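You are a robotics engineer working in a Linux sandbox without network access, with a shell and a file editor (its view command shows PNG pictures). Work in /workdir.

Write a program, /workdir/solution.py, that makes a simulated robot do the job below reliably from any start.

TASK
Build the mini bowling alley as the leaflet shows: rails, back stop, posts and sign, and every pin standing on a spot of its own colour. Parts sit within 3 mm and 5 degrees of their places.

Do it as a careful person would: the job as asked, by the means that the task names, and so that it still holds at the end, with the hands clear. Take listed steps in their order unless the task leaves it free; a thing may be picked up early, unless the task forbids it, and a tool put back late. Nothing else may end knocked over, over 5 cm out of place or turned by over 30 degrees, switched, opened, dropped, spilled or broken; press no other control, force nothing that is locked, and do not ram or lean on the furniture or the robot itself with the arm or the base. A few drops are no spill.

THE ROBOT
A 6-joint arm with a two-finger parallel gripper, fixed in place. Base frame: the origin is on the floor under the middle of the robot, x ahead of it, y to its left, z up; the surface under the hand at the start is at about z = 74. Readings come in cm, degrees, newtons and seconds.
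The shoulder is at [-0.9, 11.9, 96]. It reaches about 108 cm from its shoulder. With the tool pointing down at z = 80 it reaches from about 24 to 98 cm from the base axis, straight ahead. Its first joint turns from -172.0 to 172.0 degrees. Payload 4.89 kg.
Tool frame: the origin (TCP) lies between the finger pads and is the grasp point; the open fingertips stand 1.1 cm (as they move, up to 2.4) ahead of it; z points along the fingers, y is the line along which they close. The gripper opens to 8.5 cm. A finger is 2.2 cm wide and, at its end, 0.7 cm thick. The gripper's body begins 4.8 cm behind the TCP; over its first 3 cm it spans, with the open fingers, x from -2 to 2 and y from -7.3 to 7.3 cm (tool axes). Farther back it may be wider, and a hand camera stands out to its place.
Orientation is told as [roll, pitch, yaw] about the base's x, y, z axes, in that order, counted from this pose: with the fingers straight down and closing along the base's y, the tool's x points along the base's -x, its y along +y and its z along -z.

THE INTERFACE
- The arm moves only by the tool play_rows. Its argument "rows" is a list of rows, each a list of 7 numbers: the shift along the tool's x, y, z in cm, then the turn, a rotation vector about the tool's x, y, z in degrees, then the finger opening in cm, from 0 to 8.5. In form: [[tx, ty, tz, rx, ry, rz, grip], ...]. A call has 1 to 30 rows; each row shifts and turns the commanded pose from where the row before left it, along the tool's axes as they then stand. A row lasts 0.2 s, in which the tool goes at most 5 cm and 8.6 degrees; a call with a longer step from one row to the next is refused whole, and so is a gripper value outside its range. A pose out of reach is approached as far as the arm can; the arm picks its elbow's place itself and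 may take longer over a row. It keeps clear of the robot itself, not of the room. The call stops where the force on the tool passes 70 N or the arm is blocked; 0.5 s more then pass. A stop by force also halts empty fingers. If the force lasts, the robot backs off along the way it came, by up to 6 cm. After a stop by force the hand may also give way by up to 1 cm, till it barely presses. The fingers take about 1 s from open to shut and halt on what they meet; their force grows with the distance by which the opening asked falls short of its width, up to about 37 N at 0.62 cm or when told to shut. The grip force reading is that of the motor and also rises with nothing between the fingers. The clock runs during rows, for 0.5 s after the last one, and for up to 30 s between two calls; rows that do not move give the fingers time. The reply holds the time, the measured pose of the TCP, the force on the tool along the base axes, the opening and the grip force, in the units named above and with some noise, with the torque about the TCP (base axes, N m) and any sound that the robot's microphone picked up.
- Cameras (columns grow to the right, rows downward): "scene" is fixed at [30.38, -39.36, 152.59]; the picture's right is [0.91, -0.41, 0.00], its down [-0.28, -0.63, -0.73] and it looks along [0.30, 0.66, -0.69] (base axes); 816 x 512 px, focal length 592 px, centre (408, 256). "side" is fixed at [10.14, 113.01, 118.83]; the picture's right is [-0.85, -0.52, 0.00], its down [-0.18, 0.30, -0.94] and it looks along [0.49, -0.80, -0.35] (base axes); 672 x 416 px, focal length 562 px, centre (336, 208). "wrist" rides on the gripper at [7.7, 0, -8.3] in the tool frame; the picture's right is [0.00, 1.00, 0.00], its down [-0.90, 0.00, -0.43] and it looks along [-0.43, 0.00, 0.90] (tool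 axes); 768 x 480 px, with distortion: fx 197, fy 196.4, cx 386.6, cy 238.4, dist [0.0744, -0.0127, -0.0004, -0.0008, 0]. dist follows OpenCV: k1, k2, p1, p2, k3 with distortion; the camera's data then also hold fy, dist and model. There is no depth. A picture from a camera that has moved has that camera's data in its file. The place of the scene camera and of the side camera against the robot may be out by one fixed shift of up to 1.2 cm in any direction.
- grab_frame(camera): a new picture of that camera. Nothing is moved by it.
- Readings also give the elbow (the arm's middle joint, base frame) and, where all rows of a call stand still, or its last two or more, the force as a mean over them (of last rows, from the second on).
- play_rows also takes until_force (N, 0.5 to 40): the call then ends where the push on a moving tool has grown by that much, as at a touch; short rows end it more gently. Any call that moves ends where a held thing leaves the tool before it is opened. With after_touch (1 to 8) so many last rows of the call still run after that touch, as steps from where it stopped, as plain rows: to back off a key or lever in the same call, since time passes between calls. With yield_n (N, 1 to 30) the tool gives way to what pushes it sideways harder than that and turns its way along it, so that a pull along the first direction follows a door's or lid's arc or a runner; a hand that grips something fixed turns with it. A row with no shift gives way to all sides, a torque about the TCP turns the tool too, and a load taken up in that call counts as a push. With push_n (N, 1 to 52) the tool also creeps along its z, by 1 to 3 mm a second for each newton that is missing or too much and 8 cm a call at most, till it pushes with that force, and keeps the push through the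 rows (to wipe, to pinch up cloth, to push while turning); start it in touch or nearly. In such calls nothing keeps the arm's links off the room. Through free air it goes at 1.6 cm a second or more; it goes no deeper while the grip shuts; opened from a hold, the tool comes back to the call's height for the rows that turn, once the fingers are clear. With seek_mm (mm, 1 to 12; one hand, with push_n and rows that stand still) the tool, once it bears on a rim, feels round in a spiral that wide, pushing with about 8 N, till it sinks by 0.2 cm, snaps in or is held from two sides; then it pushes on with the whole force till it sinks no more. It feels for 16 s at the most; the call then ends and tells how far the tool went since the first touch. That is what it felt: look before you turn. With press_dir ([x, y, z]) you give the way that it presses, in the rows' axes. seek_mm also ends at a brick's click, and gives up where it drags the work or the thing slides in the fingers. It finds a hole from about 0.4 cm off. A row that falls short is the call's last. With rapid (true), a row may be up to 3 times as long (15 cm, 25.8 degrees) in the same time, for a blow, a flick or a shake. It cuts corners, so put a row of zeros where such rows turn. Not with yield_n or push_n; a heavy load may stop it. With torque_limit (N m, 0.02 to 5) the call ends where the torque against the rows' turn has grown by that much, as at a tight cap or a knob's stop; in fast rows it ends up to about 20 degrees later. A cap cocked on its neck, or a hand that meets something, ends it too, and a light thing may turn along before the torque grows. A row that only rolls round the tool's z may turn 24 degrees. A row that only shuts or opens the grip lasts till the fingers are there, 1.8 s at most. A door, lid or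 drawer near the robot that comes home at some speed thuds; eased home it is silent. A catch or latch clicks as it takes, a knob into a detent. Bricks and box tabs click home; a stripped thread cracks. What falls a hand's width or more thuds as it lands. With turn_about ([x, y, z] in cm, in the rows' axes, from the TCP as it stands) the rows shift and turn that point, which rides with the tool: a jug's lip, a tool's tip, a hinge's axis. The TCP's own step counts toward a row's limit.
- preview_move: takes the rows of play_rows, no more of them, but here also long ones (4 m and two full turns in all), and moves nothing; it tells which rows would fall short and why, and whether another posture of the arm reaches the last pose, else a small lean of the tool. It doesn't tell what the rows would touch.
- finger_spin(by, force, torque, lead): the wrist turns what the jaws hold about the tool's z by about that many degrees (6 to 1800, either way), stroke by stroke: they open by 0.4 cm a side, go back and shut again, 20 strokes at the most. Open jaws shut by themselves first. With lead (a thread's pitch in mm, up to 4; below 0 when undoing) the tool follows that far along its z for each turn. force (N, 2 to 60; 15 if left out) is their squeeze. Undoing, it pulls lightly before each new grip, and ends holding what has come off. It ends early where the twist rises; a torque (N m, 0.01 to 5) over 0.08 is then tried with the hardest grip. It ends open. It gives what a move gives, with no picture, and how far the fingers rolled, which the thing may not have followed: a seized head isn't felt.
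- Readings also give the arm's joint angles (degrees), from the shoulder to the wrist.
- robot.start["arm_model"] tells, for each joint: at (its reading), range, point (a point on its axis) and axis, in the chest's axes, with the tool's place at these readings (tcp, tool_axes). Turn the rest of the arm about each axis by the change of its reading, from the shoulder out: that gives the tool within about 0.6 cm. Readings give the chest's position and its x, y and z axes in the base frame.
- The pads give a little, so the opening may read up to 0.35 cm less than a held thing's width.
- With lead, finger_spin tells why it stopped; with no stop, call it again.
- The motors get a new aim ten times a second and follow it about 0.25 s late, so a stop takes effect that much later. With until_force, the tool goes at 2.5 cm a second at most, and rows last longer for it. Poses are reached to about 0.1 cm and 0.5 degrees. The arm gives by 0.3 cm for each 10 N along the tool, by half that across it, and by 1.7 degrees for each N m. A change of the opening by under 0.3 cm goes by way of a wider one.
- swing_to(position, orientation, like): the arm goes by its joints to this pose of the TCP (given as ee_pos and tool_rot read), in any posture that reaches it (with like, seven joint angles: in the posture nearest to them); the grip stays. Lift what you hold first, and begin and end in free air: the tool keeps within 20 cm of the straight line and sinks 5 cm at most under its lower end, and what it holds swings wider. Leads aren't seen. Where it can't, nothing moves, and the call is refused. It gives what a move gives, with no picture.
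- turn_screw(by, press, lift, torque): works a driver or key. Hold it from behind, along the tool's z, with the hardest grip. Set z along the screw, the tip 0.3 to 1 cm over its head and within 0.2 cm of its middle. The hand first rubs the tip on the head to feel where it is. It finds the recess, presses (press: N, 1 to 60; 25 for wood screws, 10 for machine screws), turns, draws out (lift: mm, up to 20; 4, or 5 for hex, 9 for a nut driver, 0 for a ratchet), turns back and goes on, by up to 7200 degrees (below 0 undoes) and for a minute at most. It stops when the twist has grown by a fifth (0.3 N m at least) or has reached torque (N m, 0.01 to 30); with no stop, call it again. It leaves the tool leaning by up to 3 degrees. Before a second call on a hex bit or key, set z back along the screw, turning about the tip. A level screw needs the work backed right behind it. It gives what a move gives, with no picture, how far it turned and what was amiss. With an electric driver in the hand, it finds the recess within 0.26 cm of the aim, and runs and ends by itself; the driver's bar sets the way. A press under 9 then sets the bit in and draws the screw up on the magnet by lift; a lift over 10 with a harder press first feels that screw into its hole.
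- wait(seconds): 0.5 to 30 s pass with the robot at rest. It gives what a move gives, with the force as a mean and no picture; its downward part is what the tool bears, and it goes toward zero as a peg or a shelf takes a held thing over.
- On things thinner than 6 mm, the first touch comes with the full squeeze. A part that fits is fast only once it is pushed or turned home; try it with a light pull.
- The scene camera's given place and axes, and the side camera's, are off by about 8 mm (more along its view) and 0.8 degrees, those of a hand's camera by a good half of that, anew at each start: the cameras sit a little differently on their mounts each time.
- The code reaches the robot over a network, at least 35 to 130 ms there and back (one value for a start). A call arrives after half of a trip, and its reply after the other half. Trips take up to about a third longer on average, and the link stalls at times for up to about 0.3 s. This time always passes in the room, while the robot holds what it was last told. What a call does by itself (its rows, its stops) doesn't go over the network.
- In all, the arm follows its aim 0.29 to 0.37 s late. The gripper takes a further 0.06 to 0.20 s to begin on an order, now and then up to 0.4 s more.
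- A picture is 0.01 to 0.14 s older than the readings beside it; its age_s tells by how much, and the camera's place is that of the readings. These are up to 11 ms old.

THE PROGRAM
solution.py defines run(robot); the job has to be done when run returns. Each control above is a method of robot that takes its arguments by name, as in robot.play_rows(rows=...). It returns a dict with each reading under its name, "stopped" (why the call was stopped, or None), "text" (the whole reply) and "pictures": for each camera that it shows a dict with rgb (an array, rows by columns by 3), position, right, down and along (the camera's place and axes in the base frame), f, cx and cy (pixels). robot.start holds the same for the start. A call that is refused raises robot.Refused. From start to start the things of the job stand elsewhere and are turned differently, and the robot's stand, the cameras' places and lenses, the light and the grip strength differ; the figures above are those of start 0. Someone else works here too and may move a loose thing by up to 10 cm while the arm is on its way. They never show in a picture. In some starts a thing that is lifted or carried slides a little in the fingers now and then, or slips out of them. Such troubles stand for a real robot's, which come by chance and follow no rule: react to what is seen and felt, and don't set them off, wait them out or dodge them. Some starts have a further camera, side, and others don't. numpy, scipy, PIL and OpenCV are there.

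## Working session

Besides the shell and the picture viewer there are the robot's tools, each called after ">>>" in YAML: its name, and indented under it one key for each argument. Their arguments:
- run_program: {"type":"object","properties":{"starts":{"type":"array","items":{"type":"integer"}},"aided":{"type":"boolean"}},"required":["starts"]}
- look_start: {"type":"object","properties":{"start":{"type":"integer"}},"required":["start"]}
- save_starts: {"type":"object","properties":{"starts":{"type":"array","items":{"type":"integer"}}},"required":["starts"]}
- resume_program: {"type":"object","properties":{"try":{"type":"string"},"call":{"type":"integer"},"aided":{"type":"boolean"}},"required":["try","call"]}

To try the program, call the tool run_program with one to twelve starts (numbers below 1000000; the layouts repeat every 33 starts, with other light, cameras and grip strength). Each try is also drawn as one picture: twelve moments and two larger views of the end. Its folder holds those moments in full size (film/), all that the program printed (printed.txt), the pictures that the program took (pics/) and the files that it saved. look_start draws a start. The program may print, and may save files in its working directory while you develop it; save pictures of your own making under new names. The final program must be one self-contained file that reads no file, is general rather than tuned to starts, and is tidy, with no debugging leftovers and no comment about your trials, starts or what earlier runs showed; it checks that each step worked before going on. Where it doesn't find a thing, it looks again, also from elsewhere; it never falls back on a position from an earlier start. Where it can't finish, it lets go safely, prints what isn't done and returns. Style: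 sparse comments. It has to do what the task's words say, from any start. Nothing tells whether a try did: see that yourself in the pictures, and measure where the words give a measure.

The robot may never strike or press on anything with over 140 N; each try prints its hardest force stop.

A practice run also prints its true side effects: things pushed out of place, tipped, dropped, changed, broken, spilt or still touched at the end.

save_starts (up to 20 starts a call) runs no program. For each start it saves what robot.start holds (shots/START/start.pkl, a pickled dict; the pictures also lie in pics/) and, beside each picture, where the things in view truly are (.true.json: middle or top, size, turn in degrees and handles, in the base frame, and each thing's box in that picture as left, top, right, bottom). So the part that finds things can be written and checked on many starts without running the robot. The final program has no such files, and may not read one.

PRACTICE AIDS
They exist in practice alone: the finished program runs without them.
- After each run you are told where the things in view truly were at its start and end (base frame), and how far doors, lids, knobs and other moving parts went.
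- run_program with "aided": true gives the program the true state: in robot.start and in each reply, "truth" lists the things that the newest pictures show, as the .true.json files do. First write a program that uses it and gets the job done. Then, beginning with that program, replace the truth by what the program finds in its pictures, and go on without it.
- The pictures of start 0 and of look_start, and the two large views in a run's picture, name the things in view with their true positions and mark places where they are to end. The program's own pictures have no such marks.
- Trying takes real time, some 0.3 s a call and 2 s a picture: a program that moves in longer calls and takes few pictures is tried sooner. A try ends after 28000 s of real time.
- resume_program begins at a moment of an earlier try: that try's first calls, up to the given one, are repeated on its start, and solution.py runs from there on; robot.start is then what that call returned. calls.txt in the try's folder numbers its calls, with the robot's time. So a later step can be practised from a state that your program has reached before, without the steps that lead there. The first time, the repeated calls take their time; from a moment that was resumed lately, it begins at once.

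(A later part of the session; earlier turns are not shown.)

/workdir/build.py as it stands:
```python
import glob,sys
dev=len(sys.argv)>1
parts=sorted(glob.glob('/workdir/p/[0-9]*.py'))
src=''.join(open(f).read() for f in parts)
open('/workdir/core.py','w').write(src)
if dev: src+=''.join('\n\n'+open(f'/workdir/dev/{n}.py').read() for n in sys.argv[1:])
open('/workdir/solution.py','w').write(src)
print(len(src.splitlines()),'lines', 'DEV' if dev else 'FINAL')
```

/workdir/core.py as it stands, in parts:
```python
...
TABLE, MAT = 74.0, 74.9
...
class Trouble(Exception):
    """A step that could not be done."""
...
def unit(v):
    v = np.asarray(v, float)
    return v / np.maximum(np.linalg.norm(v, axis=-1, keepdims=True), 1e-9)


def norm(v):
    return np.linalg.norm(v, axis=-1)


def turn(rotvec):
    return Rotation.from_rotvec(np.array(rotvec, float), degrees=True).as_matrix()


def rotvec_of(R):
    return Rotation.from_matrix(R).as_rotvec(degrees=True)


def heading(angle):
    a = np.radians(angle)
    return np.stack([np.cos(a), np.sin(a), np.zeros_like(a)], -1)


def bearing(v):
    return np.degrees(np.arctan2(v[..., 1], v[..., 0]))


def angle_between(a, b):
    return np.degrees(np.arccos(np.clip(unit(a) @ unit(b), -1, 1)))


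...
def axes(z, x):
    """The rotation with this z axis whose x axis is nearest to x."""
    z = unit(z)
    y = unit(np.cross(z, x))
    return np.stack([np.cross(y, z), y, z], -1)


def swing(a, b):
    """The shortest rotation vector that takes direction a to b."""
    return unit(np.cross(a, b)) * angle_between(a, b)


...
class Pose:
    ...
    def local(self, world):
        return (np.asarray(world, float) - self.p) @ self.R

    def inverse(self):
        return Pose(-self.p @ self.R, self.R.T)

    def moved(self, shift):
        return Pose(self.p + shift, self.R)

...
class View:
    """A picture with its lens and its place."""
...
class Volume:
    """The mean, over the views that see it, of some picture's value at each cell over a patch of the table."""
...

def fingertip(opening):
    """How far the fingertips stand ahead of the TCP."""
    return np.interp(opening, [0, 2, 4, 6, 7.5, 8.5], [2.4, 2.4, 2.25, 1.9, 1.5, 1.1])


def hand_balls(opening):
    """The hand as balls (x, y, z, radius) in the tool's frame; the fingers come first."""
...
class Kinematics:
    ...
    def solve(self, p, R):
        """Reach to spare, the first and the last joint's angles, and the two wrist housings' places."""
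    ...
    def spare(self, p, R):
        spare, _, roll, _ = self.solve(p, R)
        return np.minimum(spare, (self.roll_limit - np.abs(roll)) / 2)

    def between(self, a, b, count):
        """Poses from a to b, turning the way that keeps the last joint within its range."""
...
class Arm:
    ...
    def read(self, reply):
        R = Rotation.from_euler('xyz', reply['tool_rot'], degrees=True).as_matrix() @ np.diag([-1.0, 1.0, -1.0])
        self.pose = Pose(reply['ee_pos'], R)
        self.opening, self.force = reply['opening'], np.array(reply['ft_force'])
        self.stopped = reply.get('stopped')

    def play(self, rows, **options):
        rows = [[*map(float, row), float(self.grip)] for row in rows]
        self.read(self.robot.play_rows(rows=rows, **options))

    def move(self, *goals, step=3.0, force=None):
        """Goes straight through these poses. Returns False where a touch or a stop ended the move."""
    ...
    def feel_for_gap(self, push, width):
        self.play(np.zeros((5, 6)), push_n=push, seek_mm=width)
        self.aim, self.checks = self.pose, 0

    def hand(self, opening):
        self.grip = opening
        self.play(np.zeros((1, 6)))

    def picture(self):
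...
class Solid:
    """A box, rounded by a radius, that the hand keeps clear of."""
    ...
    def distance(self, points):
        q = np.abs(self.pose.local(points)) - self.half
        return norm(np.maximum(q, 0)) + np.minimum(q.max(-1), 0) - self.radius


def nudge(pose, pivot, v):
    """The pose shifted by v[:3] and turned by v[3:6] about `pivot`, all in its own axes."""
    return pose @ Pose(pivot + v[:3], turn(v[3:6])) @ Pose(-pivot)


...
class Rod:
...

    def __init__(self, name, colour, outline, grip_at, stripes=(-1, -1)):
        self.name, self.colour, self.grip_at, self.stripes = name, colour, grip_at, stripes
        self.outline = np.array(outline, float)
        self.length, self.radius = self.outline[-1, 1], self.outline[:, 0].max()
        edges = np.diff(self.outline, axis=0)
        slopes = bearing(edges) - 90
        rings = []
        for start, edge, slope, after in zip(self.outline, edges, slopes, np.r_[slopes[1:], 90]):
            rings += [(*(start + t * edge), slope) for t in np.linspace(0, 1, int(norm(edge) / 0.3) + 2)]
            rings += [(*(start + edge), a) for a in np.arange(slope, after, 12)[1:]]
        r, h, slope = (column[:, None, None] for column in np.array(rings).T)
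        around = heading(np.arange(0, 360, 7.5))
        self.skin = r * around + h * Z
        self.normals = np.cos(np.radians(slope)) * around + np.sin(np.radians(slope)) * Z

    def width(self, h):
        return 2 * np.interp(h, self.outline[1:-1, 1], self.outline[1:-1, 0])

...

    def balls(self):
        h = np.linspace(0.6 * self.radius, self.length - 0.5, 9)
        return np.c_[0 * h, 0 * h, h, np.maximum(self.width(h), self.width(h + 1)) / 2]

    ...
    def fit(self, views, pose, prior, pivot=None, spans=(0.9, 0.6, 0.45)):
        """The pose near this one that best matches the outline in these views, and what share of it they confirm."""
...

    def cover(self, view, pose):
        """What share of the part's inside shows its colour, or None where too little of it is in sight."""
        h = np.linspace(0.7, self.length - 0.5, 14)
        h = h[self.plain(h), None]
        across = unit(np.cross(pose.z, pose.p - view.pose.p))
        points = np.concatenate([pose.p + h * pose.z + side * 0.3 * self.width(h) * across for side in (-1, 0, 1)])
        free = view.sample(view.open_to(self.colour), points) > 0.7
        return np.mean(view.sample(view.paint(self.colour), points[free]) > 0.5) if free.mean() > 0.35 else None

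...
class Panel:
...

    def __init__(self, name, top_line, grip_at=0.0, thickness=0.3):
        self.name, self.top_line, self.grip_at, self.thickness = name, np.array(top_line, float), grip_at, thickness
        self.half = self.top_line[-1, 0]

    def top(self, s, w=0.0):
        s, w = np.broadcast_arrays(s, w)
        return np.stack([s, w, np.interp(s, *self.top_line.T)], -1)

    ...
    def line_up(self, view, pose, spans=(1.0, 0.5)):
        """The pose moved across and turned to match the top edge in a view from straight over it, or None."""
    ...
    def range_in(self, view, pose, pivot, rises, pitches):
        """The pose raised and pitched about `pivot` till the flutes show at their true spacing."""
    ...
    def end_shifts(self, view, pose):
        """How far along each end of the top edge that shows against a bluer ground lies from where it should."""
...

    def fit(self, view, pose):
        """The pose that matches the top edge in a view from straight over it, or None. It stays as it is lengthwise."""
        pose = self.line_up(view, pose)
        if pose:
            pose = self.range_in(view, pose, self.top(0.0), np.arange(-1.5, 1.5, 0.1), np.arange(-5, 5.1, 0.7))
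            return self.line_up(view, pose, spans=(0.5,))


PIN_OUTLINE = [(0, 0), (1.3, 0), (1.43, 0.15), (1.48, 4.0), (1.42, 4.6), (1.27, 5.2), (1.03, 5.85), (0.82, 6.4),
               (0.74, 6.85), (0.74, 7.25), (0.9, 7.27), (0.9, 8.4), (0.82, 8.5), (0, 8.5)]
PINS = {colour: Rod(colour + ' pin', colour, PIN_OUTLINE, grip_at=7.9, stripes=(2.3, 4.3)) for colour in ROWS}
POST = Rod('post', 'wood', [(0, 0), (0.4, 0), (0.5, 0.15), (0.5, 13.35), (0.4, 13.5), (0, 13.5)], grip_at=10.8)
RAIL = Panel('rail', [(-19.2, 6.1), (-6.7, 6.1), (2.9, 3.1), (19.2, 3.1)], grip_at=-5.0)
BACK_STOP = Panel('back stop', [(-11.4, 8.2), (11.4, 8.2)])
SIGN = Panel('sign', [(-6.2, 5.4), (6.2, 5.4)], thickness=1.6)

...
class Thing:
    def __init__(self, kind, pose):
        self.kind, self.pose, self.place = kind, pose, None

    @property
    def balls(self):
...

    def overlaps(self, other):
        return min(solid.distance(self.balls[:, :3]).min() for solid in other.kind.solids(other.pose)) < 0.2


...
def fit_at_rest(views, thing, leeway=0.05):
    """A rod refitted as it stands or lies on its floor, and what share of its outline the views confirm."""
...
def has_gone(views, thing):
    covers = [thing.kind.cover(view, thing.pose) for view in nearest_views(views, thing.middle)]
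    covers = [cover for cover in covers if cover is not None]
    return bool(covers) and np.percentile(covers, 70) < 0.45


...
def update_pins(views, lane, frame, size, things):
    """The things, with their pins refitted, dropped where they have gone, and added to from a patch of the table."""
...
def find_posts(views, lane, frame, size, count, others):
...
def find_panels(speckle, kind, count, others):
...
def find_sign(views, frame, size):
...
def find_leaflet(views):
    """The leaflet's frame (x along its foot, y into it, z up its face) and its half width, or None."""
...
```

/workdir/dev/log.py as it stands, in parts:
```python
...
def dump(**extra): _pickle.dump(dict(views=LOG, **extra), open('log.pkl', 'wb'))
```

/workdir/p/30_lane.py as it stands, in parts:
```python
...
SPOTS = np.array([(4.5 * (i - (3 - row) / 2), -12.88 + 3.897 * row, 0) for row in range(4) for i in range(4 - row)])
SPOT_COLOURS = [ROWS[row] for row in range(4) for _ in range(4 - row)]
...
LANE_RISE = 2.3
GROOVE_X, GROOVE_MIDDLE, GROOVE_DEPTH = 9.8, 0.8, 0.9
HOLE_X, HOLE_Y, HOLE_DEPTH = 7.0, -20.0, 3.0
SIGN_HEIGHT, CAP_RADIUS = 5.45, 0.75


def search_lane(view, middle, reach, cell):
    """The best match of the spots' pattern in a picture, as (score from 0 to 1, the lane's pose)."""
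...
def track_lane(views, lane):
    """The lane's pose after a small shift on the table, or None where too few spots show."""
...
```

```bash
cd /workdir && cat > p/60_room.py <<'E'


# ---------------------------------------------------------------- getting about

class Room:
    """Knows what stands on the table, and takes the hand about without touching it."""

    def __init__(self, robot):
        self.arm = Arm(robot)
        self.kin = self.arm.kin
        self.lane, self.things, self.fixtures = None, [], []
        self.held = self.grip = None

    def fence_off(self, leaflet, half):
        """Keeps the hand off the leaflet, its stand, and the wall and the sill behind them."""
        level = Pose(leaflet.p, axes(Z, leaflet.x))
        self.fixtures = [Solid(leaflet, (-half, 0, 5), (half, 25, 40)), Solid(level, (-half - 5, 4, 0), (half + 5, 30, 4.5)),
                         Solid(level, (-200, 26, 0), (200, 99, 99)), Solid(level, (-200, 21, 28), (200, 99, 99))]

    def clearance(self, p, R, opening, floor, target=None):
        """The least gap, at each of these poses of the tool, between the hand with its load and all else.

        The fingers may touch the target, and they alone may come down to a floor below the mat.
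        """
        balls = hand_balls(opening)
        if self.held:
            load = self.held.kind.balls()
            balls = np.r_[balls, np.c_[self.grip.local(load[:, :3]), load[:, 3]]]
        points = np.concatenate([p[..., None, :] + balls[:, :3] @ np.swapaxes(R, -1, -2), self.kin.solve(p, R)[3]], -2)
        gaps = points[..., 2] - max(floor, MAT)
        gaps[..., :FINGER_BALLS] = points[..., :FINGER_BALLS, 2] - floor
        solids = [(solid, 0) for solid in self.fixtures]
        if self.lane:
            solids += [(Solid(self.lane, *box), 0) for box in LANE_BOXES]
        for thing in self.things:
            if thing is not self.held:
                solids += [(solid, FINGER_BALLS * (thing is target)) for solid in thing.kind.solids(thing.pose)]
        for solid, first in solids:
            if solid.distance(p).min() < 32:
                gaps[..., first:] = np.minimum(gaps[..., first:], solid.distance(points[..., first:, :]))
        return (gaps - np.r_[balls[:, 3], 6, 6, 6]).min(-1)

    def rate(self, tools, backs, opening, floor=MAT, target=None):
        """How much room the hand has on its straight way in to each pose, from `back` beside it; -inf out of reach."""
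        p, R = np.array([tool.p for tool in tools]), np.array([tool.R for tool in tools])
        p = p[:, None] + np.reshape(backs, (-1, 1, 3)) * np.array([0, 0.12, 0.3, 0.6, 1])[:, None]
        R = np.broadcast_to(R[:, None], p.shape + (3,))
        rooms = np.full(len(p), -np.inf)
        within = self.kin.spare(p, R).min(1) > 0.3
        if within.any():
            rooms[within] = self.clearance(p[within], R[within], opening, floor, target).min(1)
        return rooms

    def ways(self, start, goal):
        yield [goal]
        for pull, rise in itertools.product((0, 8, 18), (0, 5, 11, 20)):
            height = max(start.p[2], goal.p[2]) + rise
            yield [end.moved((height - end.p[2]) * Z - pull * self.outward(end.p)) for end in (start, goal)] + [goal]

    def outward(self, point):
        return unit((point - self.kin.base) * [1, 1, 0])

    def travel(self, goal):
        start, options = self.arm.aim, []
        opening = self.arm.opening if self.held else max(self.arm.opening, self.arm.grip)
        for way in self.ways(start, goal):
            legs = [self.kin.between(a, b, int(norm(b.p - a.p) / 1.5 + self.kin.between(a, b, 1)[2] / 5) + 1)
                    for a, b in zip([start] + way, way)]
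            p, R = np.concatenate([[start.p]] + [leg[0] for leg in legs]), np.concatenate([[start.R]] + [leg[1] for leg in legs])
            if self.kin.spare(p, R)[1:].min() < -0.5:
                continue
            gaps = self.clearance(p, R, opening, TABLE + 5)
            wanted = np.minimum(gaps[0] + 0.08 * norm(p - start.p), gaps[-1] + 0.08 * norm(p - goal.p))
            options.append(((gaps - np.minimum(wanted, 1.8)).min(), way))
            if options[-1][0] > -0.15:
                break
        shortfall, way = max(options, key=lambda option: option[0], default=(-np.inf, None))
        if shortfall < -1.2:
            raise Trouble('no free way for the hand')
        self.go(*way, step=3.0 if self.held else 4.5)

    def go(self, *goals, step=2.0):
        if not self.arm.move(*goals, step=step):
            raise Trouble(f'a move was stopped: {self.arm.stopped}')

    def station(self, eye, point, facings=np.arange(0, 360, 30), leans=(0, 20, 40), pulls=np.arange(0, 33, 3)):
        """A pose of the tool that puts the camera at or near `eye` with `point` in the open, or None."""
        mount, out = self.arm.mount, self.outward(eye)
        turns = [turn(lean * np.cross(out, Z)) @ axes(-Z, -heading(facing)) for lean in leans for facing in facings]
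        for pull in pulls:
            tools = [Pose(eye - pull * out - R @ mount.p, R) for R in turns]
            sights = np.array([(tool @ mount).local(point) for tool in tools])
            across, down = sights[:, :2].T / np.maximum(sights[:, 2], 1e-3)
            fine = (np.abs(across) < 1) & (np.abs(down + 0.4) < 0.4) & (self.rate(tools, 0 * Z, self.arm.grip, TABLE + 5) > 1.5)
            if fine.any():
                return min(itertools.compress(tools, fine),
                           key=lambda tool: self.kin.between(self.arm.aim, tool, 1)[2] + 4 * angle_between(tool.z, -Z))

    def pictures(self, sights, **options):
        """Views from as many of these (eye, point) pairs as can be reached."""
        views = []
        for eye, point in sights:
            tool = self.station(eye, point, **options)
            if tool:
                self.travel(tool)
                views.append(self.arm.picture())
        return views

    def look_round(self, point, count=4, height=24):
        first = bearing(self.arm.aim.p - point)
        return self.pictures([(point + 10 * heading(first + 360 * i / count) + height * Z, point) for i in range(count)])

    def follow_lane(self, views):
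        """Takes up any shift of the board, which lies loose, with all that is built on it."""
        lane = track_lane(views, self.lane)
        if lane and (norm(lane.at(SPOTS) - self.lane.at(SPOTS)).max() > 0.08 or angle_between(lane.x, self.lane.x) > 0.3):
            for thing in self.things:
                if thing.place:
                    thing.pose = lane @ self.lane.inverse() @ thing.pose
            self.lane = lane
E
cat > p/70_job.py <<'E'


# ---------------------------------------------------------------- the job

class Place:
    def __init__(self, name, kind, at, yaw=0):
        self.name, self.kind, self.pose = name, kind, Pose(at, turn(yaw * Z))


SIDES = ((-1, 'left'), (1, 'right'))
RAIL_PLACES = [Place(f'{name} rail', RAIL, (side * GROOVE_X, GROOVE_MIDDLE, -GROOVE_DEPTH), 90) for side, name in SIDES]
BACK_PLACE = Place('back stop', BACK_STOP, (0, SLOT_Y, 0))
POST_PLACES = [Place(f'{name} post', POST, (side * HOLE_X, HOLE_Y, 0)) for side, name in SIDES]
SIGN_PLACE = Place('sign', SIGN, (0, HOLE_Y, POST.length - SLEEVE_DEPTH))
PIN_PLACES = [Place(f'{colour} pin on spot {i + 1}', PINS[colour], SPOTS[i]) for i, colour in enumerate(SPOT_COLOURS)]
STAGES = [RAIL_PLACES, [BACK_PLACE], POST_PLACES, [SIGN_PLACE], PIN_PLACES[:7], PIN_PLACES[7:]]
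PARKING = np.array([(0, 11, 0), (-4.5, 16, 0), (4.5, 16, 0), (-4.5, 7, 0), (4.5, 7, 0)])
TABLE_PATCH = (84, 132)


class Job(Room):
    def build(self):
        self.find_lane()
        for stage in STAGES:
            self.work_on(stage)
        for _ in range(3):
            self.inspect()
            if not self.empty(PIN_PLACES):
                break
            self.work_on(PIN_PLACES)

    def empty(self, places):
        return [place for place in places if not any(thing.place is place for thing in self.things)]

    def loose(self, kind):
        return [thing for thing in self.things if thing.kind is kind and not thing.place]

    def work_on(self, stage):
        kind = stage[0].kind
        if self.empty({BACK_STOP: RAIL_PLACES, SIGN: POST_PLACES}.get(kind, [])):
            return
        step = self.set_post if kind is POST else self.set_pin if isinstance(kind, Rod) else self.set_panel
        setbacks = 0
        for _ in range(6 * len(stage)):
            if not self.empty(stage) or setbacks > 3 + len(stage) // 2:
                break
            try:
                step(self.empty(stage))
            except Trouble as trouble:
                print(f'{kind.name if len(stage) < 3 else "pin"}: {trouble}')
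                setbacks += 1
                self.let_go()
                self.look_again(kind, setbacks)

    # ---- looking

    def find_lane(self):
        """Finds the lane, fits the camera's place on the hand to it, and surveys the table."""
        middle = np.r_[self.kin.base[:2] + [25, 0], TABLE + LANE_RISE]
        views = [View(picture) for picture in self.arm.robot.start['pictures'].values()]
        score, lane = max((search_lane(view, middle, 90, 0.6) for view in views), key=lambda found: found[0])
        for direction in (0, 35, 70, -35, -70):
            if score > 0.42:
                break
            point = np.r_[self.kin.base[:2], middle[2]] + 58 * heading(direction)
            for view in self.pictures([(point + 38 * Z, point)]):
                score, lane = search_lane(view, point, 60, 0.5)
        if score <= 0.42:
            raise Trouble('the lane is not in sight')
        views, lanes = [], []
        for facing, back, height, lean in ((0, 0, 24, 0), (-85, 7, 21, 22), (-85, -5, 21, -18), (0, 7, 21, 22),
                                           (85, -5, 21, -18), (85, 7, 21, 22)):
            hub = lane.at(SPOTS.mean(0))
            ahead = heading(bearing(self.outward(hub)) + facing)
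            R = turn(lean * np.cross(ahead, Z)) @ axes(-Z, -ahead)
            tool = Pose(hub + height * Z - back * ahead - R @ self.arm.mount.p, R)
            if self.kin.spare(tool.p, R) > 0:
                self.travel(tool)
                view = self.arm.picture()
                score, found = search_lane(view, hub, 16, 0.25)
                if score > 0.42:
                    lane = found
                    views.append(view)
                    lanes.append(lane)
        self.calibrate(views, lanes)
        self.go(self.arm.aim.moved((TABLE + 22 - self.arm.aim.p[2]) * Z))
        survey = self.sweep(0)
        self.calibrate(views + survey, [self.lane] * len(views + survey))
        leaflet = find_leaflet(survey)
        if leaflet:
            self.fence_off(*leaflet)
        self.take_stock(survey)

    def calibrate(self, views, lanes):
        fitted = views and calibrate(views, lanes, self.arm.mount)
        if not fitted:
            raise Trouble('the spots could not be measured')
        self.arm.mount, self.lane = fitted

    def sweep(self, variant):
        """Pictures of all the table round the lane; each variant takes them from other places."""
        columns = np.array([-8, 4, 16]) - 7 * (variant % 3)
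        rows = np.arange(-48, 53, 14) + 7 * (variant % 2)
        rows = rows if self.lane.local(self.arm.aim.p)[1] < 0 else rows[::-1]
        points = self.lane.at([(x, y, 0) for i, y in enumerate(rows) for x in columns[::1 if i % 2 else -1]])
        facings = bearing(self.lane.y) + np.array([0, 180])
        return self.pictures([(point + 28 * Z, point) for point in points], facings=facings, leans=(0,)) \
            if variant == 0 else self.pictures([(point + 30 * Z, point) for point in points])

    def take_stock(self, views):
        """Finds anew all that is not yet in its place."""
        self.things = update_pins(views, self.lane, self.lane, TABLE_PATCH,
                                  [thing for thing in self.things if thing.place or thing.kind in PINS.values()])
        if self.empty(RAIL_PLACES + [BACK_PLACE]):
            speckle = Volume(views, View.speckle, self.lane, TABLE_PATCH)
            self.things += find_panels(speckle, RAIL, len(self.empty(RAIL_PLACES)), self.things)
            self.things += find_panels(speckle, BACK_STOP, len(self.empty([BACK_PLACE])), self.things)
        if self.empty(POST_PLACES):
            self.things += find_posts(views, self.lane, self.lane, TABLE_PATCH, len(self.empty(POST_PLACES)), self.things)
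        if self.empty([SIGN_PLACE]):
            self.things += find_sign(views, self.lane, TABLE_PATCH)

    def look_again(self, kind, setbacks):
        if kind in PINS.values():
            self.look_at_pins(np.r_[self.arm.aim.p[:2], TABLE + 4])
            if sum(thing.kind in PINS.values() for thing in self.things) == len(SPOTS):
                return
        views = self.sweep(setbacks)
        self.follow_lane(views)
        self.take_stock(views)

    def look_at_pins(self, point):
        views = self.look_round(point)
        if views:
            self.follow_lane(views)
            self.things = update_pins(views, self.lane, Pose(point), (50, 50), self.things)
            self.judge_pins()

    def judge_pins(self):
        for pin in self.things:
            if pin.kind in PINS.values():
                foot = self.lane.local(pin.pose.p)
                homes = [place for place in PIN_PLACES if place.kind is pin.kind and norm((foot - place.pose.p)[:2]) < 0.2]
                pin.place = homes[0] if homes and angle_between(pin.pose.z, Z) < 4 else None

    def look_at_panel(self, panel):
        """Measures a panel from straight over its top edge. Returns whether it showed there."""
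        kind = panel.kind
        for height in (14, 17, 20):
            middle = panel.pose.at(kind.top(0.0))
            facings = bearing(panel.pose.y) + np.array([0, 180])
            for view in self.pictures([(middle + height * Z, middle)], facings=facings, leans=(0,), pulls=(0,)):
                self.follow_lane([view])
                pose = kind.locate(view, panel.pose)
                if pose:
                    aside, panel.pose = abs(pose.local(view.pose.p)[1]), pose
                    if aside < 0.8:
                        return True
        return False

    def look_at_load(self):
        """Measures how the held thing sits in the fingers."""
        view = self.arm.picture()
        self.follow_lane([view])
        pose = self.held.kind.locate_held(view, self.arm.pose @ self.grip.inverse(), self.grip.at(PAD))
        if pose:
            self.grip = pose.inverse() @ self.arm.pose
        return pose

    def inspect(self):
        self.look_at_pins(self.lane.at(SPOTS.mean(0) + 3 * Y + 4 * Z))

    # ---- taking and letting go

    def take(self, thing, tool, back, lift):
        """Goes in from `back` beside the tool's pose, grips the thing and lifts it."""
        self.travel(tool.moved(back))
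        opening = self.arm.grip
        reached = self.arm.move(tool, step=0.5, force=6)
        if reached:
            met = thing.pose.inverse() @ self.arm.pose
            self.arm.hand(0)
        if not reached or not self.gripping(thing):
            self.arm.hand(opening)
            self.go(tool.moved(back))
            raise Trouble('it was not between the fingers' if reached else 'the hand met something on its way in')
        meant = thing.pose.inverse() @ tool
        self.held, self.origin, thing.place = thing, self.arm.aim, None
        self.grip = Pose(met.p * [1, 0, 1], meant.R @ turn(rotvec_of(meant.R.T @ met.R) * Y))
        self.go(self.arm.aim.moved(lift * Z), step=1.2)

    def gripping(self, thing):
        low, high = thing.kind.gauge
        return low < self.arm.opening < high

    def lower(self, goal, force, gentle=1.0):
        """Lowers the load till it bears, slowly over the last stretch. Returns how far above the goal it stopped."""
        if self.arm.aim.p[2] < goal.p[2] + gentle or self.arm.move(goal.moved(gentle * Z), step=0.5, force=force):
            self.arm.move(goal.moved(-0.5 * Z), step=0.2, force=force)
        if not self.gripping(self.held):
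            raise Trouble('it slipped out')
        return self.arm.pose.p[2] - goal.p[2]

    def release(self, back, opening=None):
        thing, self.held = self.held, None
        thing.pose = self.arm.pose @ self.grip.inverse()
        self.arm.hand(opening or thing.kind.opening)
        self.go(self.arm.aim.moved(back), step=1.5)

    def let_go(self):
        """Puts back what the hand still holds, and draws the hand clear."""
        self.arm.play(np.zeros((2, 6)))
        if self.held and self.gripping(self.held):
            try:
                self.go(self.arm.aim.moved(4 * Z))
                self.travel(self.origin.moved(6 * Z))
                self.lower(self.origin, 6)
            except Trouble:
                self.arm.move(self.arm.aim.moved(-20 * Z), force=5)
            self.release(-4 * self.arm.aim.z)
        elif self.held:
            self.things.remove(self.held)
            self.held = None
        self.arm.move(self.arm.aim.moved(max(TABLE + 14 - self.arm.aim.p[2], 0) * Z), force=10)

    def best_setting(self, poses, grip, rise, opening):
        """Of these poses for a thing, the one that leaves the hand most room, as (room, pose)."""
        held, self.held = self.held, None
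        others, self.things = self.things, [thing for thing in self.things if thing is not held]
        tools = [pose @ grip for pose in poses]
        rooms = np.minimum(self.rate(tools, rise * Z, opening), self.rate(tools, [-5 * tool.z for tool in tools], opening))
        self.held, self.things = held, others
        turning = [self.kin.between(self.arm.aim, tool, 1)[2] for tool in tools]
        best = np.argmax(np.minimum(rooms, 1.2) - np.array(turning) / 1000)
        return rooms[best], poses[best]

    # ---- rails, back stop and sign

    def plan_panel(self, panel, place):
        """The best way to take a panel to its place, as (room, tool's pose in the panel's frame, yaw at the place)."""
        kind, options = panel.kind, []
        for side, yaw in itertools.product((-1, 1), (0,) if kind is RAIL else (0, 180)):
            grip = Pose(kind.top(kind.grip_at) - 0.1 * Z, axes(-Z, side * X))
            tool, goal = panel.pose @ grip, self.lane @ place.pose @ Pose(R=turn(yaw * Z)) @ grip
            room = min(self.rate([tool], 6 * Z, kind.opening, TABLE, panel)[0], self.rate([goal], 6 * Z, kind.opening, target=panel)[0])
            options.append((min(room, 0.8) - self.kin.between(tool, goal, 1)[2] / 2000 - 0.1 * side, grip, yaw))
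        return max(options, key=lambda option: option[0])

    def set_panel(self, places):
        place, kind = places[0], places[0].kind
        panel = max(self.loose(kind), key=lambda panel: self.plan_panel(panel, place)[0], default=None)
        if not panel or not self.look_at_panel(panel):
            raise Trouble('not found')
        room, grip, yaw = self.plan_panel(panel, place)
        if room < -0.6:
            raise Trouble('no room for the hand')
        target = place.pose @ Pose(R=turn(yaw * Z))
        self.arm.grip = kind.opening
        self.take(panel, panel.pose @ grip, 4 * Z, lift=6)
        self.travel((self.lane @ target @ self.grip).moved((kind.travel + 2) * Z))
        self.seat(target)
        self.release(5 * Z)
        for _ in range(3):
            if not self.look_at_panel(panel):
                raise Trouble('it does not show in its place')
            if self.sits_right(panel, self.lane @ target):
                panel.place = place
                return
            self.take(panel, panel.pose @ grip, 4 * Z, lift=0.3)
            self.seat(target, rise=0.3)
            self.release(5 * Z)
        raise Trouble('it does not stay in its place')

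    def sits_right(self, panel, goal):
        ends = panel.kind.top(np.array([-1, 1]) * panel.kind.half)
        off = goal.local(panel.pose.at(ends)) - ends
        return (np.abs(off.mean(0)) < panel.kind.slack).all() and abs(off[1, 2] - off[0, 2]) < 0.7

    def seat(self, target, rise=None):
        """Lets the held panel down into its place, and leaves it standing true there."""
        kind = self.held.kind
        self.look_at_load()
        for shift in (0, 0, 0.25, -0.25, 0.5, -0.5):
            goal = self.lane @ target @ Pose(shift * X) @ self.grip
            self.go(goal.moved((rise or kind.travel + 0.8) * Z))
            short = self.lower(goal, kind.push, gentle=kind.travel + 0.4)
            if short > 0.2 and kind is not BACK_STOP:
                self.arm.feel_for_gap(10, 4)
                self.lower(self.arm.aim.moved(-kind.travel * Z), kind.push)
            pose = self.look_at_load()
            if pose and (self.lane @ target).local(pose.p)[2] < 0.3:
                goal = self.lane @ target @ self.grip
                along = goal.x * (goal.local(self.arm.pose.p)[0] if kind is not BACK_STOP else 0)
                self.go(goal.moved(along + (self.arm.pose.p[2] - goal.p[2]) * Z))
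                return
            rise = None
            self.go(self.arm.aim.moved(((goal.p - self.arm.aim.p)[2] + kind.travel + 0.8) * Z))
        raise Trouble('it does not go in')

    # ---- posts and pins

    def rod_picks(self, rod):
        """The best way to take a rod at each tilt of the hand from its axis, as {tilt: (room, tool, back, opening)}."""
        kind, picks = rod.kind, {}
        if rod.upright:
            frames, tilts = [rod.pose @ Pose(R=turn(yaw * Z)) for yaw in range(0, 360, 15)], (0, 15, -15, 30, -30, 45, -45)
        else:
            frames, tilts = [Pose(rod.pose.p, axes(rod.pose.z, Z))], (45, 55, 65, 90, 115, 130)
            frames += [Pose(rod.pose.p, axes(rod.pose.z, -Z))]
            tilts += tuple(-tilt for tilt in tilts)
        for tilt in tilts:
            tools = [frame @ kind.grip(tilt) for frame in frames]
            tools = [tool for tool in tools if tool.z[2] < -0.5]
            lowest = np.array([tool.at([[-1.1, 0, 2.4], [1.1, 0, 2.4]])[:, 2].min() for tool in tools])
            tools = [tool.moved(max(rod.floor + 0.3 - low, 0) * Z) for tool, low in zip(tools, lowest)]
            backs = [tool.z * max(TABLE + 12 - tool.p[2], 5) / tool.z[2] for tool in tools]
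            turning = np.array([self.kin.between(self.arm.aim, tool, 1)[2] for tool in tools])
            for opening in (kind.opening, kind.opening - 1.2):
                rooms = self.rate(tools, backs, opening, rod.floor - 1, rod) - 0.3 * (kind.opening - opening)
                best = np.argmax(np.minimum(rooms, 1.2) - turning / 1000)
                if rooms[best] > picks.get(tilt, [-0.6])[0]:
                    picks[tilt] = rooms[best], tools[best], backs[best], opening
                if rooms[best] > 0.7:
                    break
            if tilt == 0 and picks.get(0, [0])[0] > 0.9:
                break
        return picks

    def plan_rod(self, rod, picks, poses, least):
        """The best way to bring a rod to one of these poses with that much room, as (merit, rod, pick, pose), or None."""
        others = [thing for thing in self.things if thing is not rod]
        poses = [pose for pose in poses if not any(Thing(rod.kind, pose).touches(other) for other in others)]
        plans = []
        for tilt, pick in picks.items():
            grip = rod.kind.grip(tilt)
            fitting = [pose for pose in poses if (pose @ grip).z[2] < -0.4]
            if pick[0] >= least and fitting:
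                self.held = rod
                room, pose = self.best_setting(fitting, grip, 4, rod.kind.opening)
                self.held = None
                if room >= max(least, 0.2):
                    plans.append((min(pick[0], 1.2) + min(room, 1.2) - abs(tilt) / 60, rod, pick, pose))
        return max(plans, key=lambda plan: plan[0], default=None)

    def standing(self, at):
        return [self.lane @ Pose(at, turn(yaw * Z)) for yaw in range(0, 360, 15)]

    def lying(self, kind):
        poses = []
        for at, yaw, up in itertools.product(PARKING[:3], (90, 135, 45), (1, -1)):
            poses.append(self.lane @ Pose(at - kind.length / 2 * heading(yaw) + kind.radius * Z, axes(heading(yaw), up * Z)))
        return poses

    def choose_move(self, places):
        """Plans a rod's move to its place, else to where it can be taken better, else that of one in its way."""
        wanted = [rod for kind in dict.fromkeys(place.kind for place in places) for rod in self.loose(kind)]
        if not wanted:
            raise Trouble('not found')
        picks = {}

        def best(rods, poses, least):
            picks.update({rod: self.rod_picks(rod) for rod in rods if rod not in picks})
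            plans = [self.plan_rod(rod, picks[rod], poses(rod), least) for rod in rods]
            return max(filter(None, plans), key=lambda plan: plan[0], default=None)

        def park(rods, least):
            rods = [rod for rod in rods if rod.moves < 3]
            for at in PARKING:
                plan = best(rods, lambda rod: self.standing(at), least)
                if plan:
                    return plan
            return best([rod for rod in rods if not rod.upright], lambda rod: self.lying(rod.kind), least)

        blockers = [thing for thing in self.things if isinstance(thing.kind, Rod) and thing not in wanted
                    and (thing.kind is not POST or not thing.place) and any(norm(thing.middle - rod.middle) < 11 for rod in wanted)]
        for least in (0.4, 0.0, -0.5):
            for kind in dict.fromkeys(place.kind for place in places):
                for place in places:
                    plan = place.kind is kind and best(self.loose(kind), lambda rod: self.standing(place.pose.p), least)
                    if plan:
                        return plan[1:], place
                plan = park(self.loose(kind), least)
                if plan:
                    return plan[1:], None
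            plan = park([thing for thing in blockers if not thing.place or least < 0.4], least)
            if plan:
                return plan[1:], None
        raise Trouble('no room for the hand')

    def take_rod(self, rod, pick, lift):
        """Checks from close by that the rod and its neighbours are as expected, and takes it."""
        _, tool, back, self.arm.grip = pick
        self.travel(tool.moved(back))
        view = self.arm.picture()
        pose, support = fit_at_rest([view], rod)
        near = [thing for thing in self.things if thing.kind in PINS.values() and norm(thing.middle - rod.middle) < 16]
        if support < rod.kind.proof or norm(pose.p - rod.pose.p) > 0.9 or any(has_gone([view], thing) for thing in near):
            if not rod.rechecked or has_gone([view], rod):
                rod.rechecked = True
                raise Trouble('things are not as last seen')
            pose = rod.pose
        tool = tool.moved(pose.at(rod.kind.grip_at * Z) - rod.pose.at(rod.kind.grip_at * Z))
        side = np.cross(tool.y, pose.z)
        rod.pose = Pose(pose.p, axes(pose.z, side))
        rod.moves += 1
        self.take(rod, Pose(tool.p, turn(swing(tool.y, rod.pose.y)) @ tool.R), back, lift)

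    def put_rod(self, pose):
        """Stands or lays the held rod on the lane."""
        rod, target = self.held, self.lane.inverse() @ pose
        self.travel((pose @ self.grip).moved(4 * Z))
        for _ in range(4):
            self.look_at_load()
            goal = self.lane @ target @ self.grip
            self.go(goal.moved(1.5 * Z))
            short = self.lower(goal, 4)
            astray = norm(((self.arm.pose @ self.grip.inverse()).p - (self.lane @ target).p)[:2])
            if self.arm.stopped and short < 0.5 and astray < 0.15:
                break
            self.go(goal.moved(3 * Z))
        else:
            self.lower(goal.moved(-2 * Z), 4, gentle=3)
        self.release(-5 * self.arm.aim.z)
        rod.pose, rod.rechecked = self.lane @ target, False

    def set_pin(self, places):
        (pin, pick, pose), place = self.choose_move(places)
        self.take_rod(pin, pick, lift=5)
        self.put_rod(pose)
        view = self.arm.picture()
        pose, support = fit_at_rest([view], pin, leeway=0.01)
        if support > pin.kind.proof:
            pin.pose = pose
            self.judge_pins()
        if pin.place is not place or support <= pin.kind.proof:
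            self.look_at_pins(pin.middle)

    def set_post(self, places):
        (post, pick, pose), place = self.choose_move(places)
        self.take_rod(post, pick, lift=6)
        if not place:
            return self.put_rod(pose)
        rear = min((self.lane @ Pose(place.pose.p, turn(yaw * Z)) for yaw in (90, -90)),
                   key=lambda pose: (pose @ self.grip).x @ -self.lane.y)
        if self.best_setting([rear], self.grip, HOLE_DEPTH + 5, POST.opening)[0] > 0.5:
            pose = rear
        target = self.lane.inverse() @ pose
        self.travel((pose @ self.grip).moved((HOLE_DEPTH + 5) * Z))
        for tries in HOLE_SEARCH:
            self.look_at_load()
            for shift in tries:
                goal = self.lane @ target @ Pose((*shift, 0)) @ self.grip
                self.go(goal.moved((HOLE_DEPTH + 0.7) * Z))
                if self.arm.move(goal.moved((HOLE_DEPTH - 1.0) * Z), step=0.2, force=4):
                    self.lower(goal, 8)
                    if (self.arm.pose @ self.grip.inverse()).p[2] < self.lane.p[2] + 1.2:
                        self.release(7 * Z)
                        post.pose, post.place = self.lane @ place.pose, place
                        return
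            self.go(goal.moved((HOLE_DEPTH + 5) * Z))
        raise Trouble('it does not go into its hole')


HOLE_SEARCH = [[(0, 0), (0, 0), (0.15, 0), (-0.15, 0)],
               [(0, 0), (0.15, 0.1), (-0.15, -0.1), (0.3, 0), (-0.3, 0), (-0.15, 0.1), (0.15, -0.1)],
               [(x, y) for x in (0, 0.2, -0.2, 0.4, -0.4, 0.6, -0.6) for y in (0, 0.17, -0.17)]]


def run(robot):
    job = Job(robot)
    try:
        job.build()
    except (Trouble, robot.Refused) as trouble:
        print(f'Stopped: {trouble}')
    job.let_go()
    undone = [place.name for stage in STAGES for place in job.empty(stage)]
    print('Not done: ' + ', '.join(undone) if undone else 'The bowling alley is built.')
E
python - <<'E'
s=open('p/20_arm.py').read()
s=s.replace("def fingertip(opening):","FINGER_BALLS = 22\nPAD = np.array([0, 0, 1.0])\n\n\ndef fingertip(opening):")
open('p/20_arm.py','w').write(s)
s=open('p/30_lane.py').read()
s=s.replace("SIGN_HEIGHT, CAP_RADIUS = 5.45, 0.75\n","SLOT_Y = -16.75\nLANE_BOXES = (((-11, -22, -2), (11, 22, 0)), ((-9, -21.3, 0), (9, -18.7, HOLE_DEPTH)))\nSIGN_HEIGHT, SLEEVE_DEPTH, CAP_RADIUS = 5.45, 5.3, 0.75\n")
open('p/30_lane.py','w').write(s)
s=open('p/40_parts.py').read()
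s=s.replace('''    def __init__(self, name, colour, outline, grip_at, stripes=(-1, -1)):
        self.name, self.colour, self.grip_at, self.stripes = name, colour, grip_at, stripes
        self.outline = np.array(outline, float)
''','''    def __init__(self, name, colour, outline, grip_at, proof, stripes=(-1, -1)):
        self.name, self.colour, self.grip_at, self.proof, self.stripes = name, colour, grip_at, proof, stripes
        self.outline = np.array(outline, float)
        held = self.width(grip_at)
        self.gauge, self.opening = (held - 0.35, held + 0.4), held + 1.8
''')
s=s.replace("grip_at=7.9,","grip_at=7.9, proof=0.35,").replace("grip_at=10.8)","grip_at=10.8, proof=0.2)")
s=s.replace('''    def balls(self):
        h = np.linspace(0.6''','''    def grip(self, tilt):
        """The tool's pose in the part's frame, for a hand that leans this far from its axis."""
        R = turn(tilt * Y) @ axes(-Z, X)
        depth = max(1.6 * np.cos(np.radians(tilt)), 1.1)
        return Pose(self.grip_at * Z - (fingertip(0) - depth) * R[:, 2], R)

    def balls(self):
        h = np.linspace(0.6''')
s=s.replace('''    def cover(self, view, pose):''','''    def locate_held(self, view, pose, pivot):
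        """The pose in the fingers, in which the part may have slid down or turned about the pads, or None."""
        down, best = pose.R.T @ -Z, (None, self.proof)
        for slide, pitch in itertools.product((0, 0.8, 1.6, 2.4), (0, 8, -8, 18, -18)):
            guess = nudge(pose, pivot, np.r_[slide * down, pitch * Y])
            fitted = self.fit([view], guess, (0.15, 0.08, 0.5, 0.7, 4), pivot)
            best = max(best, fitted, key=lambda fit: fit[1])
            if best[1] > 0.55:
                break
        return best[0]

    def cover(self, view, pose):''')
s=s.replace('''    def __init__(self, name, top_line, grip_at=0.0, thickness=0.3):
        self.name, self.top_line, self.grip_at, self.thickness = name, np.array(top_line, float), grip_at, thickness
        self.half = self.top_line[-1, 0]
''','''    gauge, opening = (0.12, 0.8), 2.0

    def __init__(self, name, top_line, travel, push, slack, grip_at=0.0, thickness=0.3):
        self.name, self.top_line, self.grip_at, self.thickness = name, np.array(top_line, float), grip_at, thickness
        self.half, self.travel, self.push, self.slack = self.top_line[-1, 0], travel, push, slack
''')
a=s.index("    def fit(self, view, pose):\n        \"\"\"The pose that matches the top edge"); b=s.index("PIN_OUTLINE =")
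s=s[:a]+'''    def locate(self, view, pose):
        """The pose that matches the top edge in a view from straight over it, or None."""
        for _ in range(2):
            pose = self.line_up(view, pose)
            if not pose:
                return None
            pose = self.range_in(view, pose, self.top(0.0), np.arange(-1.5, 1.5, 0.1), np.arange(-4, 4.1, 0.8))
            shifts = [shift for _, shift in self.end_shifts(view, pose)]
            pose = pose.moved(pose.x * np.mean(shifts or [0]))
        return self.line_up(view, pose, spans=(0.5,))

    def locate_held(self, view, pose, pivot):
        """The pose in the fingers, in which the part may have slid down or turned about the pads."""
        found = self.range_in(view, pose, pivot, np.arange(-3, 1.5, 0.1), np.arange(-10, 10.1, 1.0))
        same = abs(pose.local(found.at(pivot))[2] - pivot[2]) < 0.25 and angle_between(found.z, pose.z) < 1.5
        return pose if same else found


'''+s[b:]
s=s.replace("(19.2, 3.1)], grip_at=-5.0)","(19.2, 3.1)], GROOVE_DEPTH, 5, (0.4, 0.35, 0.3), grip_at=-5.0)")
s=s.replace("(11.4, 8.2)])","(11.4, 8.2)], 6.1, 14, (0.18, 0.5, 0.3))").replace("(6.2, 5.4)], thickness=1.6)","(6.2, 5.4)], SLEEVE_DEPTH, 5, (0.4, 0.4, 0.4), thickness=1.6)")
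open('p/40_parts.py','w').write(s)
s=open('p/50_find.py').read()
s=s.replace("        self.kind, self.pose, self.place = kind, pose, None\n","        self.kind, self.pose, self.place = kind, pose, None\n        self.moves, self.rechecked = 0, False\n")
s=s.replace('''    def overlaps(self, other):''','''    def touches(self, other):
        if norm(self.pose.p - other.pose.p) > 30:
            return False
        balls = self.balls
        return min((solid.distance(balls[:, :3]) - balls[:, 3]).min() for solid in other.kind.solids(other.pose)) < 0.3

    def overlaps(self, other):''')
open('p/50_find.py','w').write(s)
E
cat > dev/trace.py <<'E'
import functools as _ft, traceback as _tb
T0 = _time.time(); CALLS = [0]; NOW = [0]; TRUTH = [None]; JOB = []
def say(*a): print('[%d c%d p%d]' % (_time.time() - T0, CALLS[0], len(LOG)), *a)
class _Count:
    def __init__(s, r): s.r = r; s.start = r.start; s.Refused = r.Refused
    def __getattr__(s, n):
        f = getattr(s.r, n)
        def g(**k):
            CALLS[0] += 1; rep = f(**k); TRUTH[0] = rep.get('truth') or TRUTH[0]; return rep
        return g
def true_of(kind, pose):
    if not TRUTH[0]: return ''
    mid = pose.at(kind.length / 2 * Z) if isinstance(kind, Rod) else pose.at(kind.top_line[:, 1].max() / 2 * Z)
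    key = {'post': 'post', 'rail': 'rail', 'back stop': 'back', 'sign': 'sign'}.get(kind.name, kind.name.split()[0])
    c = [t for t in TRUTH[0] if key in t['name']]
    if not c: return 'not in truth'
    t = min(c, key=lambda t: norm(mid - t['centre']))
    yaw = '' if isinstance(kind, Rod) else ' dyaw %.1f' % ((bearing(pose.x) - t['yaw'] + 90) % 180 - 90)
    return 'err(lane) %s tilt %.1f/%s%s' % ((mid - t['centre']) @ JOB[0].lane.R, angle_between(pose.z, Z), t['tilt'], yaw)
def _wrap(cls, name, after=None, before=None):
    f = getattr(cls, name)
    @_ft.wraps(f)
    def g(self, *a, **k):
        old = TAG[0]; TAG[0] = name
        pre = before(self, *a, **k) if before else None
        try: r = f(self, *a, **k)
        finally: TAG[0] = old
        if after: after(self, r, pre, *a, **k)
        return r
    setattr(cls, name, g)
def _loc(j, p): return j.lane.local(p)
def _gr(j): return j.grip
def _note(**k): LOG[-1].update(k)
def _P(p): return (p.p, p.R)
def _load(j, r, g0):
    d = g0 @ j.grip.inverse()
    _note(kind=j.held.kind.name, pose=_P(j.arm.pose @ g0.inverse()), pivot=g0.at(PAD))
    say('load', j.held.kind.name, 'None' if r is None else ('d', d.p, rotvec_of(d.R), 'at', _loc(j, r.p), true_of(j.held.kind, r)), 'open %.2f' % j.arm.opening)
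_wrap(Job, 'look_at_load', _load, _gr)
_wrap(Job, 'look_at_panel', lambda j, r, pre, t: (_note(kind=t.kind.name, pose=_P(t.pose)), say('panel', t.kind.name, r, _loc(j, t.pose.p), rotvec_of(j.lane.R.T @ t.pose.R), true_of(t.kind, t.pose))))
_wrap(Job, 'take', None, lambda j, t, tool, back, lift: (_note(kind=t.kind.name, pose=_P(t.pose)), say('take', t.kind.name, _loc(j, t.pose.p), 'tilt %.0f' % angle_between(tool.z, -t.pose.z), 'open', j.arm.grip, true_of(t.kind, t.pose))))
_wrap(Job, 'lower', lambda j, r, pre, *a, **k: say('lower short %.2f' % r, 'F', j.arm.force @ j.lane.R, (j.arm.stopped or '')[:12]))
_wrap(Arm, 'feel_for_gap', lambda a, r, p0, *x: say('seek', (a.pose.p - p0.p) @ JOB[0].lane.R, a.stopped), lambda a, *x: a.pose)
_wrap(Job, 'take_stock', lambda j, r, pre, v: say('stock', ' '.join(t.kind.name[:2] + ('' if t.upright else 'L') + ('*' if t.place else '') for t in j.things)))
_wrap(Job, 'look_at_pins', lambda j, r, pre, v: say('pins', ' '.join('%s%s%s(%.2f,%.2f)' % (t.kind.name[0], '' if t.upright else 'L', '*' if t.place else '', *(_loc(j, t.pose.p) - (t.place.pose.p if t.place else 0))[:2]) for t in j.things if t.kind in PINS.values())))
_wrap(Room, 'follow_lane', lambda j, r, l0, v: l0 is not j.lane and say('lane moved', l0.local(j.lane.p), '%.2f' % (bearing(j.lane.x) - bearing(l0.x))), lambda j, v: j.lane)
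_wrap(Job, 'sweep'); _wrap(Job, 'take_rod'); _wrap(Job, 'set_pin'); _wrap(Job, 'find_lane', lambda j, r, pre: say('lane', j.lane.p, '%.2f' % bearing(j.lane.x)))
_wrap(Job, 'let_go', None, lambda j: say('let_go'))
_init = Job.__init__
def _ji(self, robot): _init(self, robot); JOB.append(self)
Job.__init__ = _ji
_run = run
def run(robot):
    try: _run(_Count(robot))
    except Exception: print(_tb.format_exc())
    finally:
        j = JOB[0]
        if j.lane: dump(lane=_P(j.lane), mount=_P(j.arm.mount))
        say('end')
E
python build.py log trace && python -c "import solution" && python -m pyflakes core.py 2>/dev/null | head
```

```text
1660 lines DEV
```

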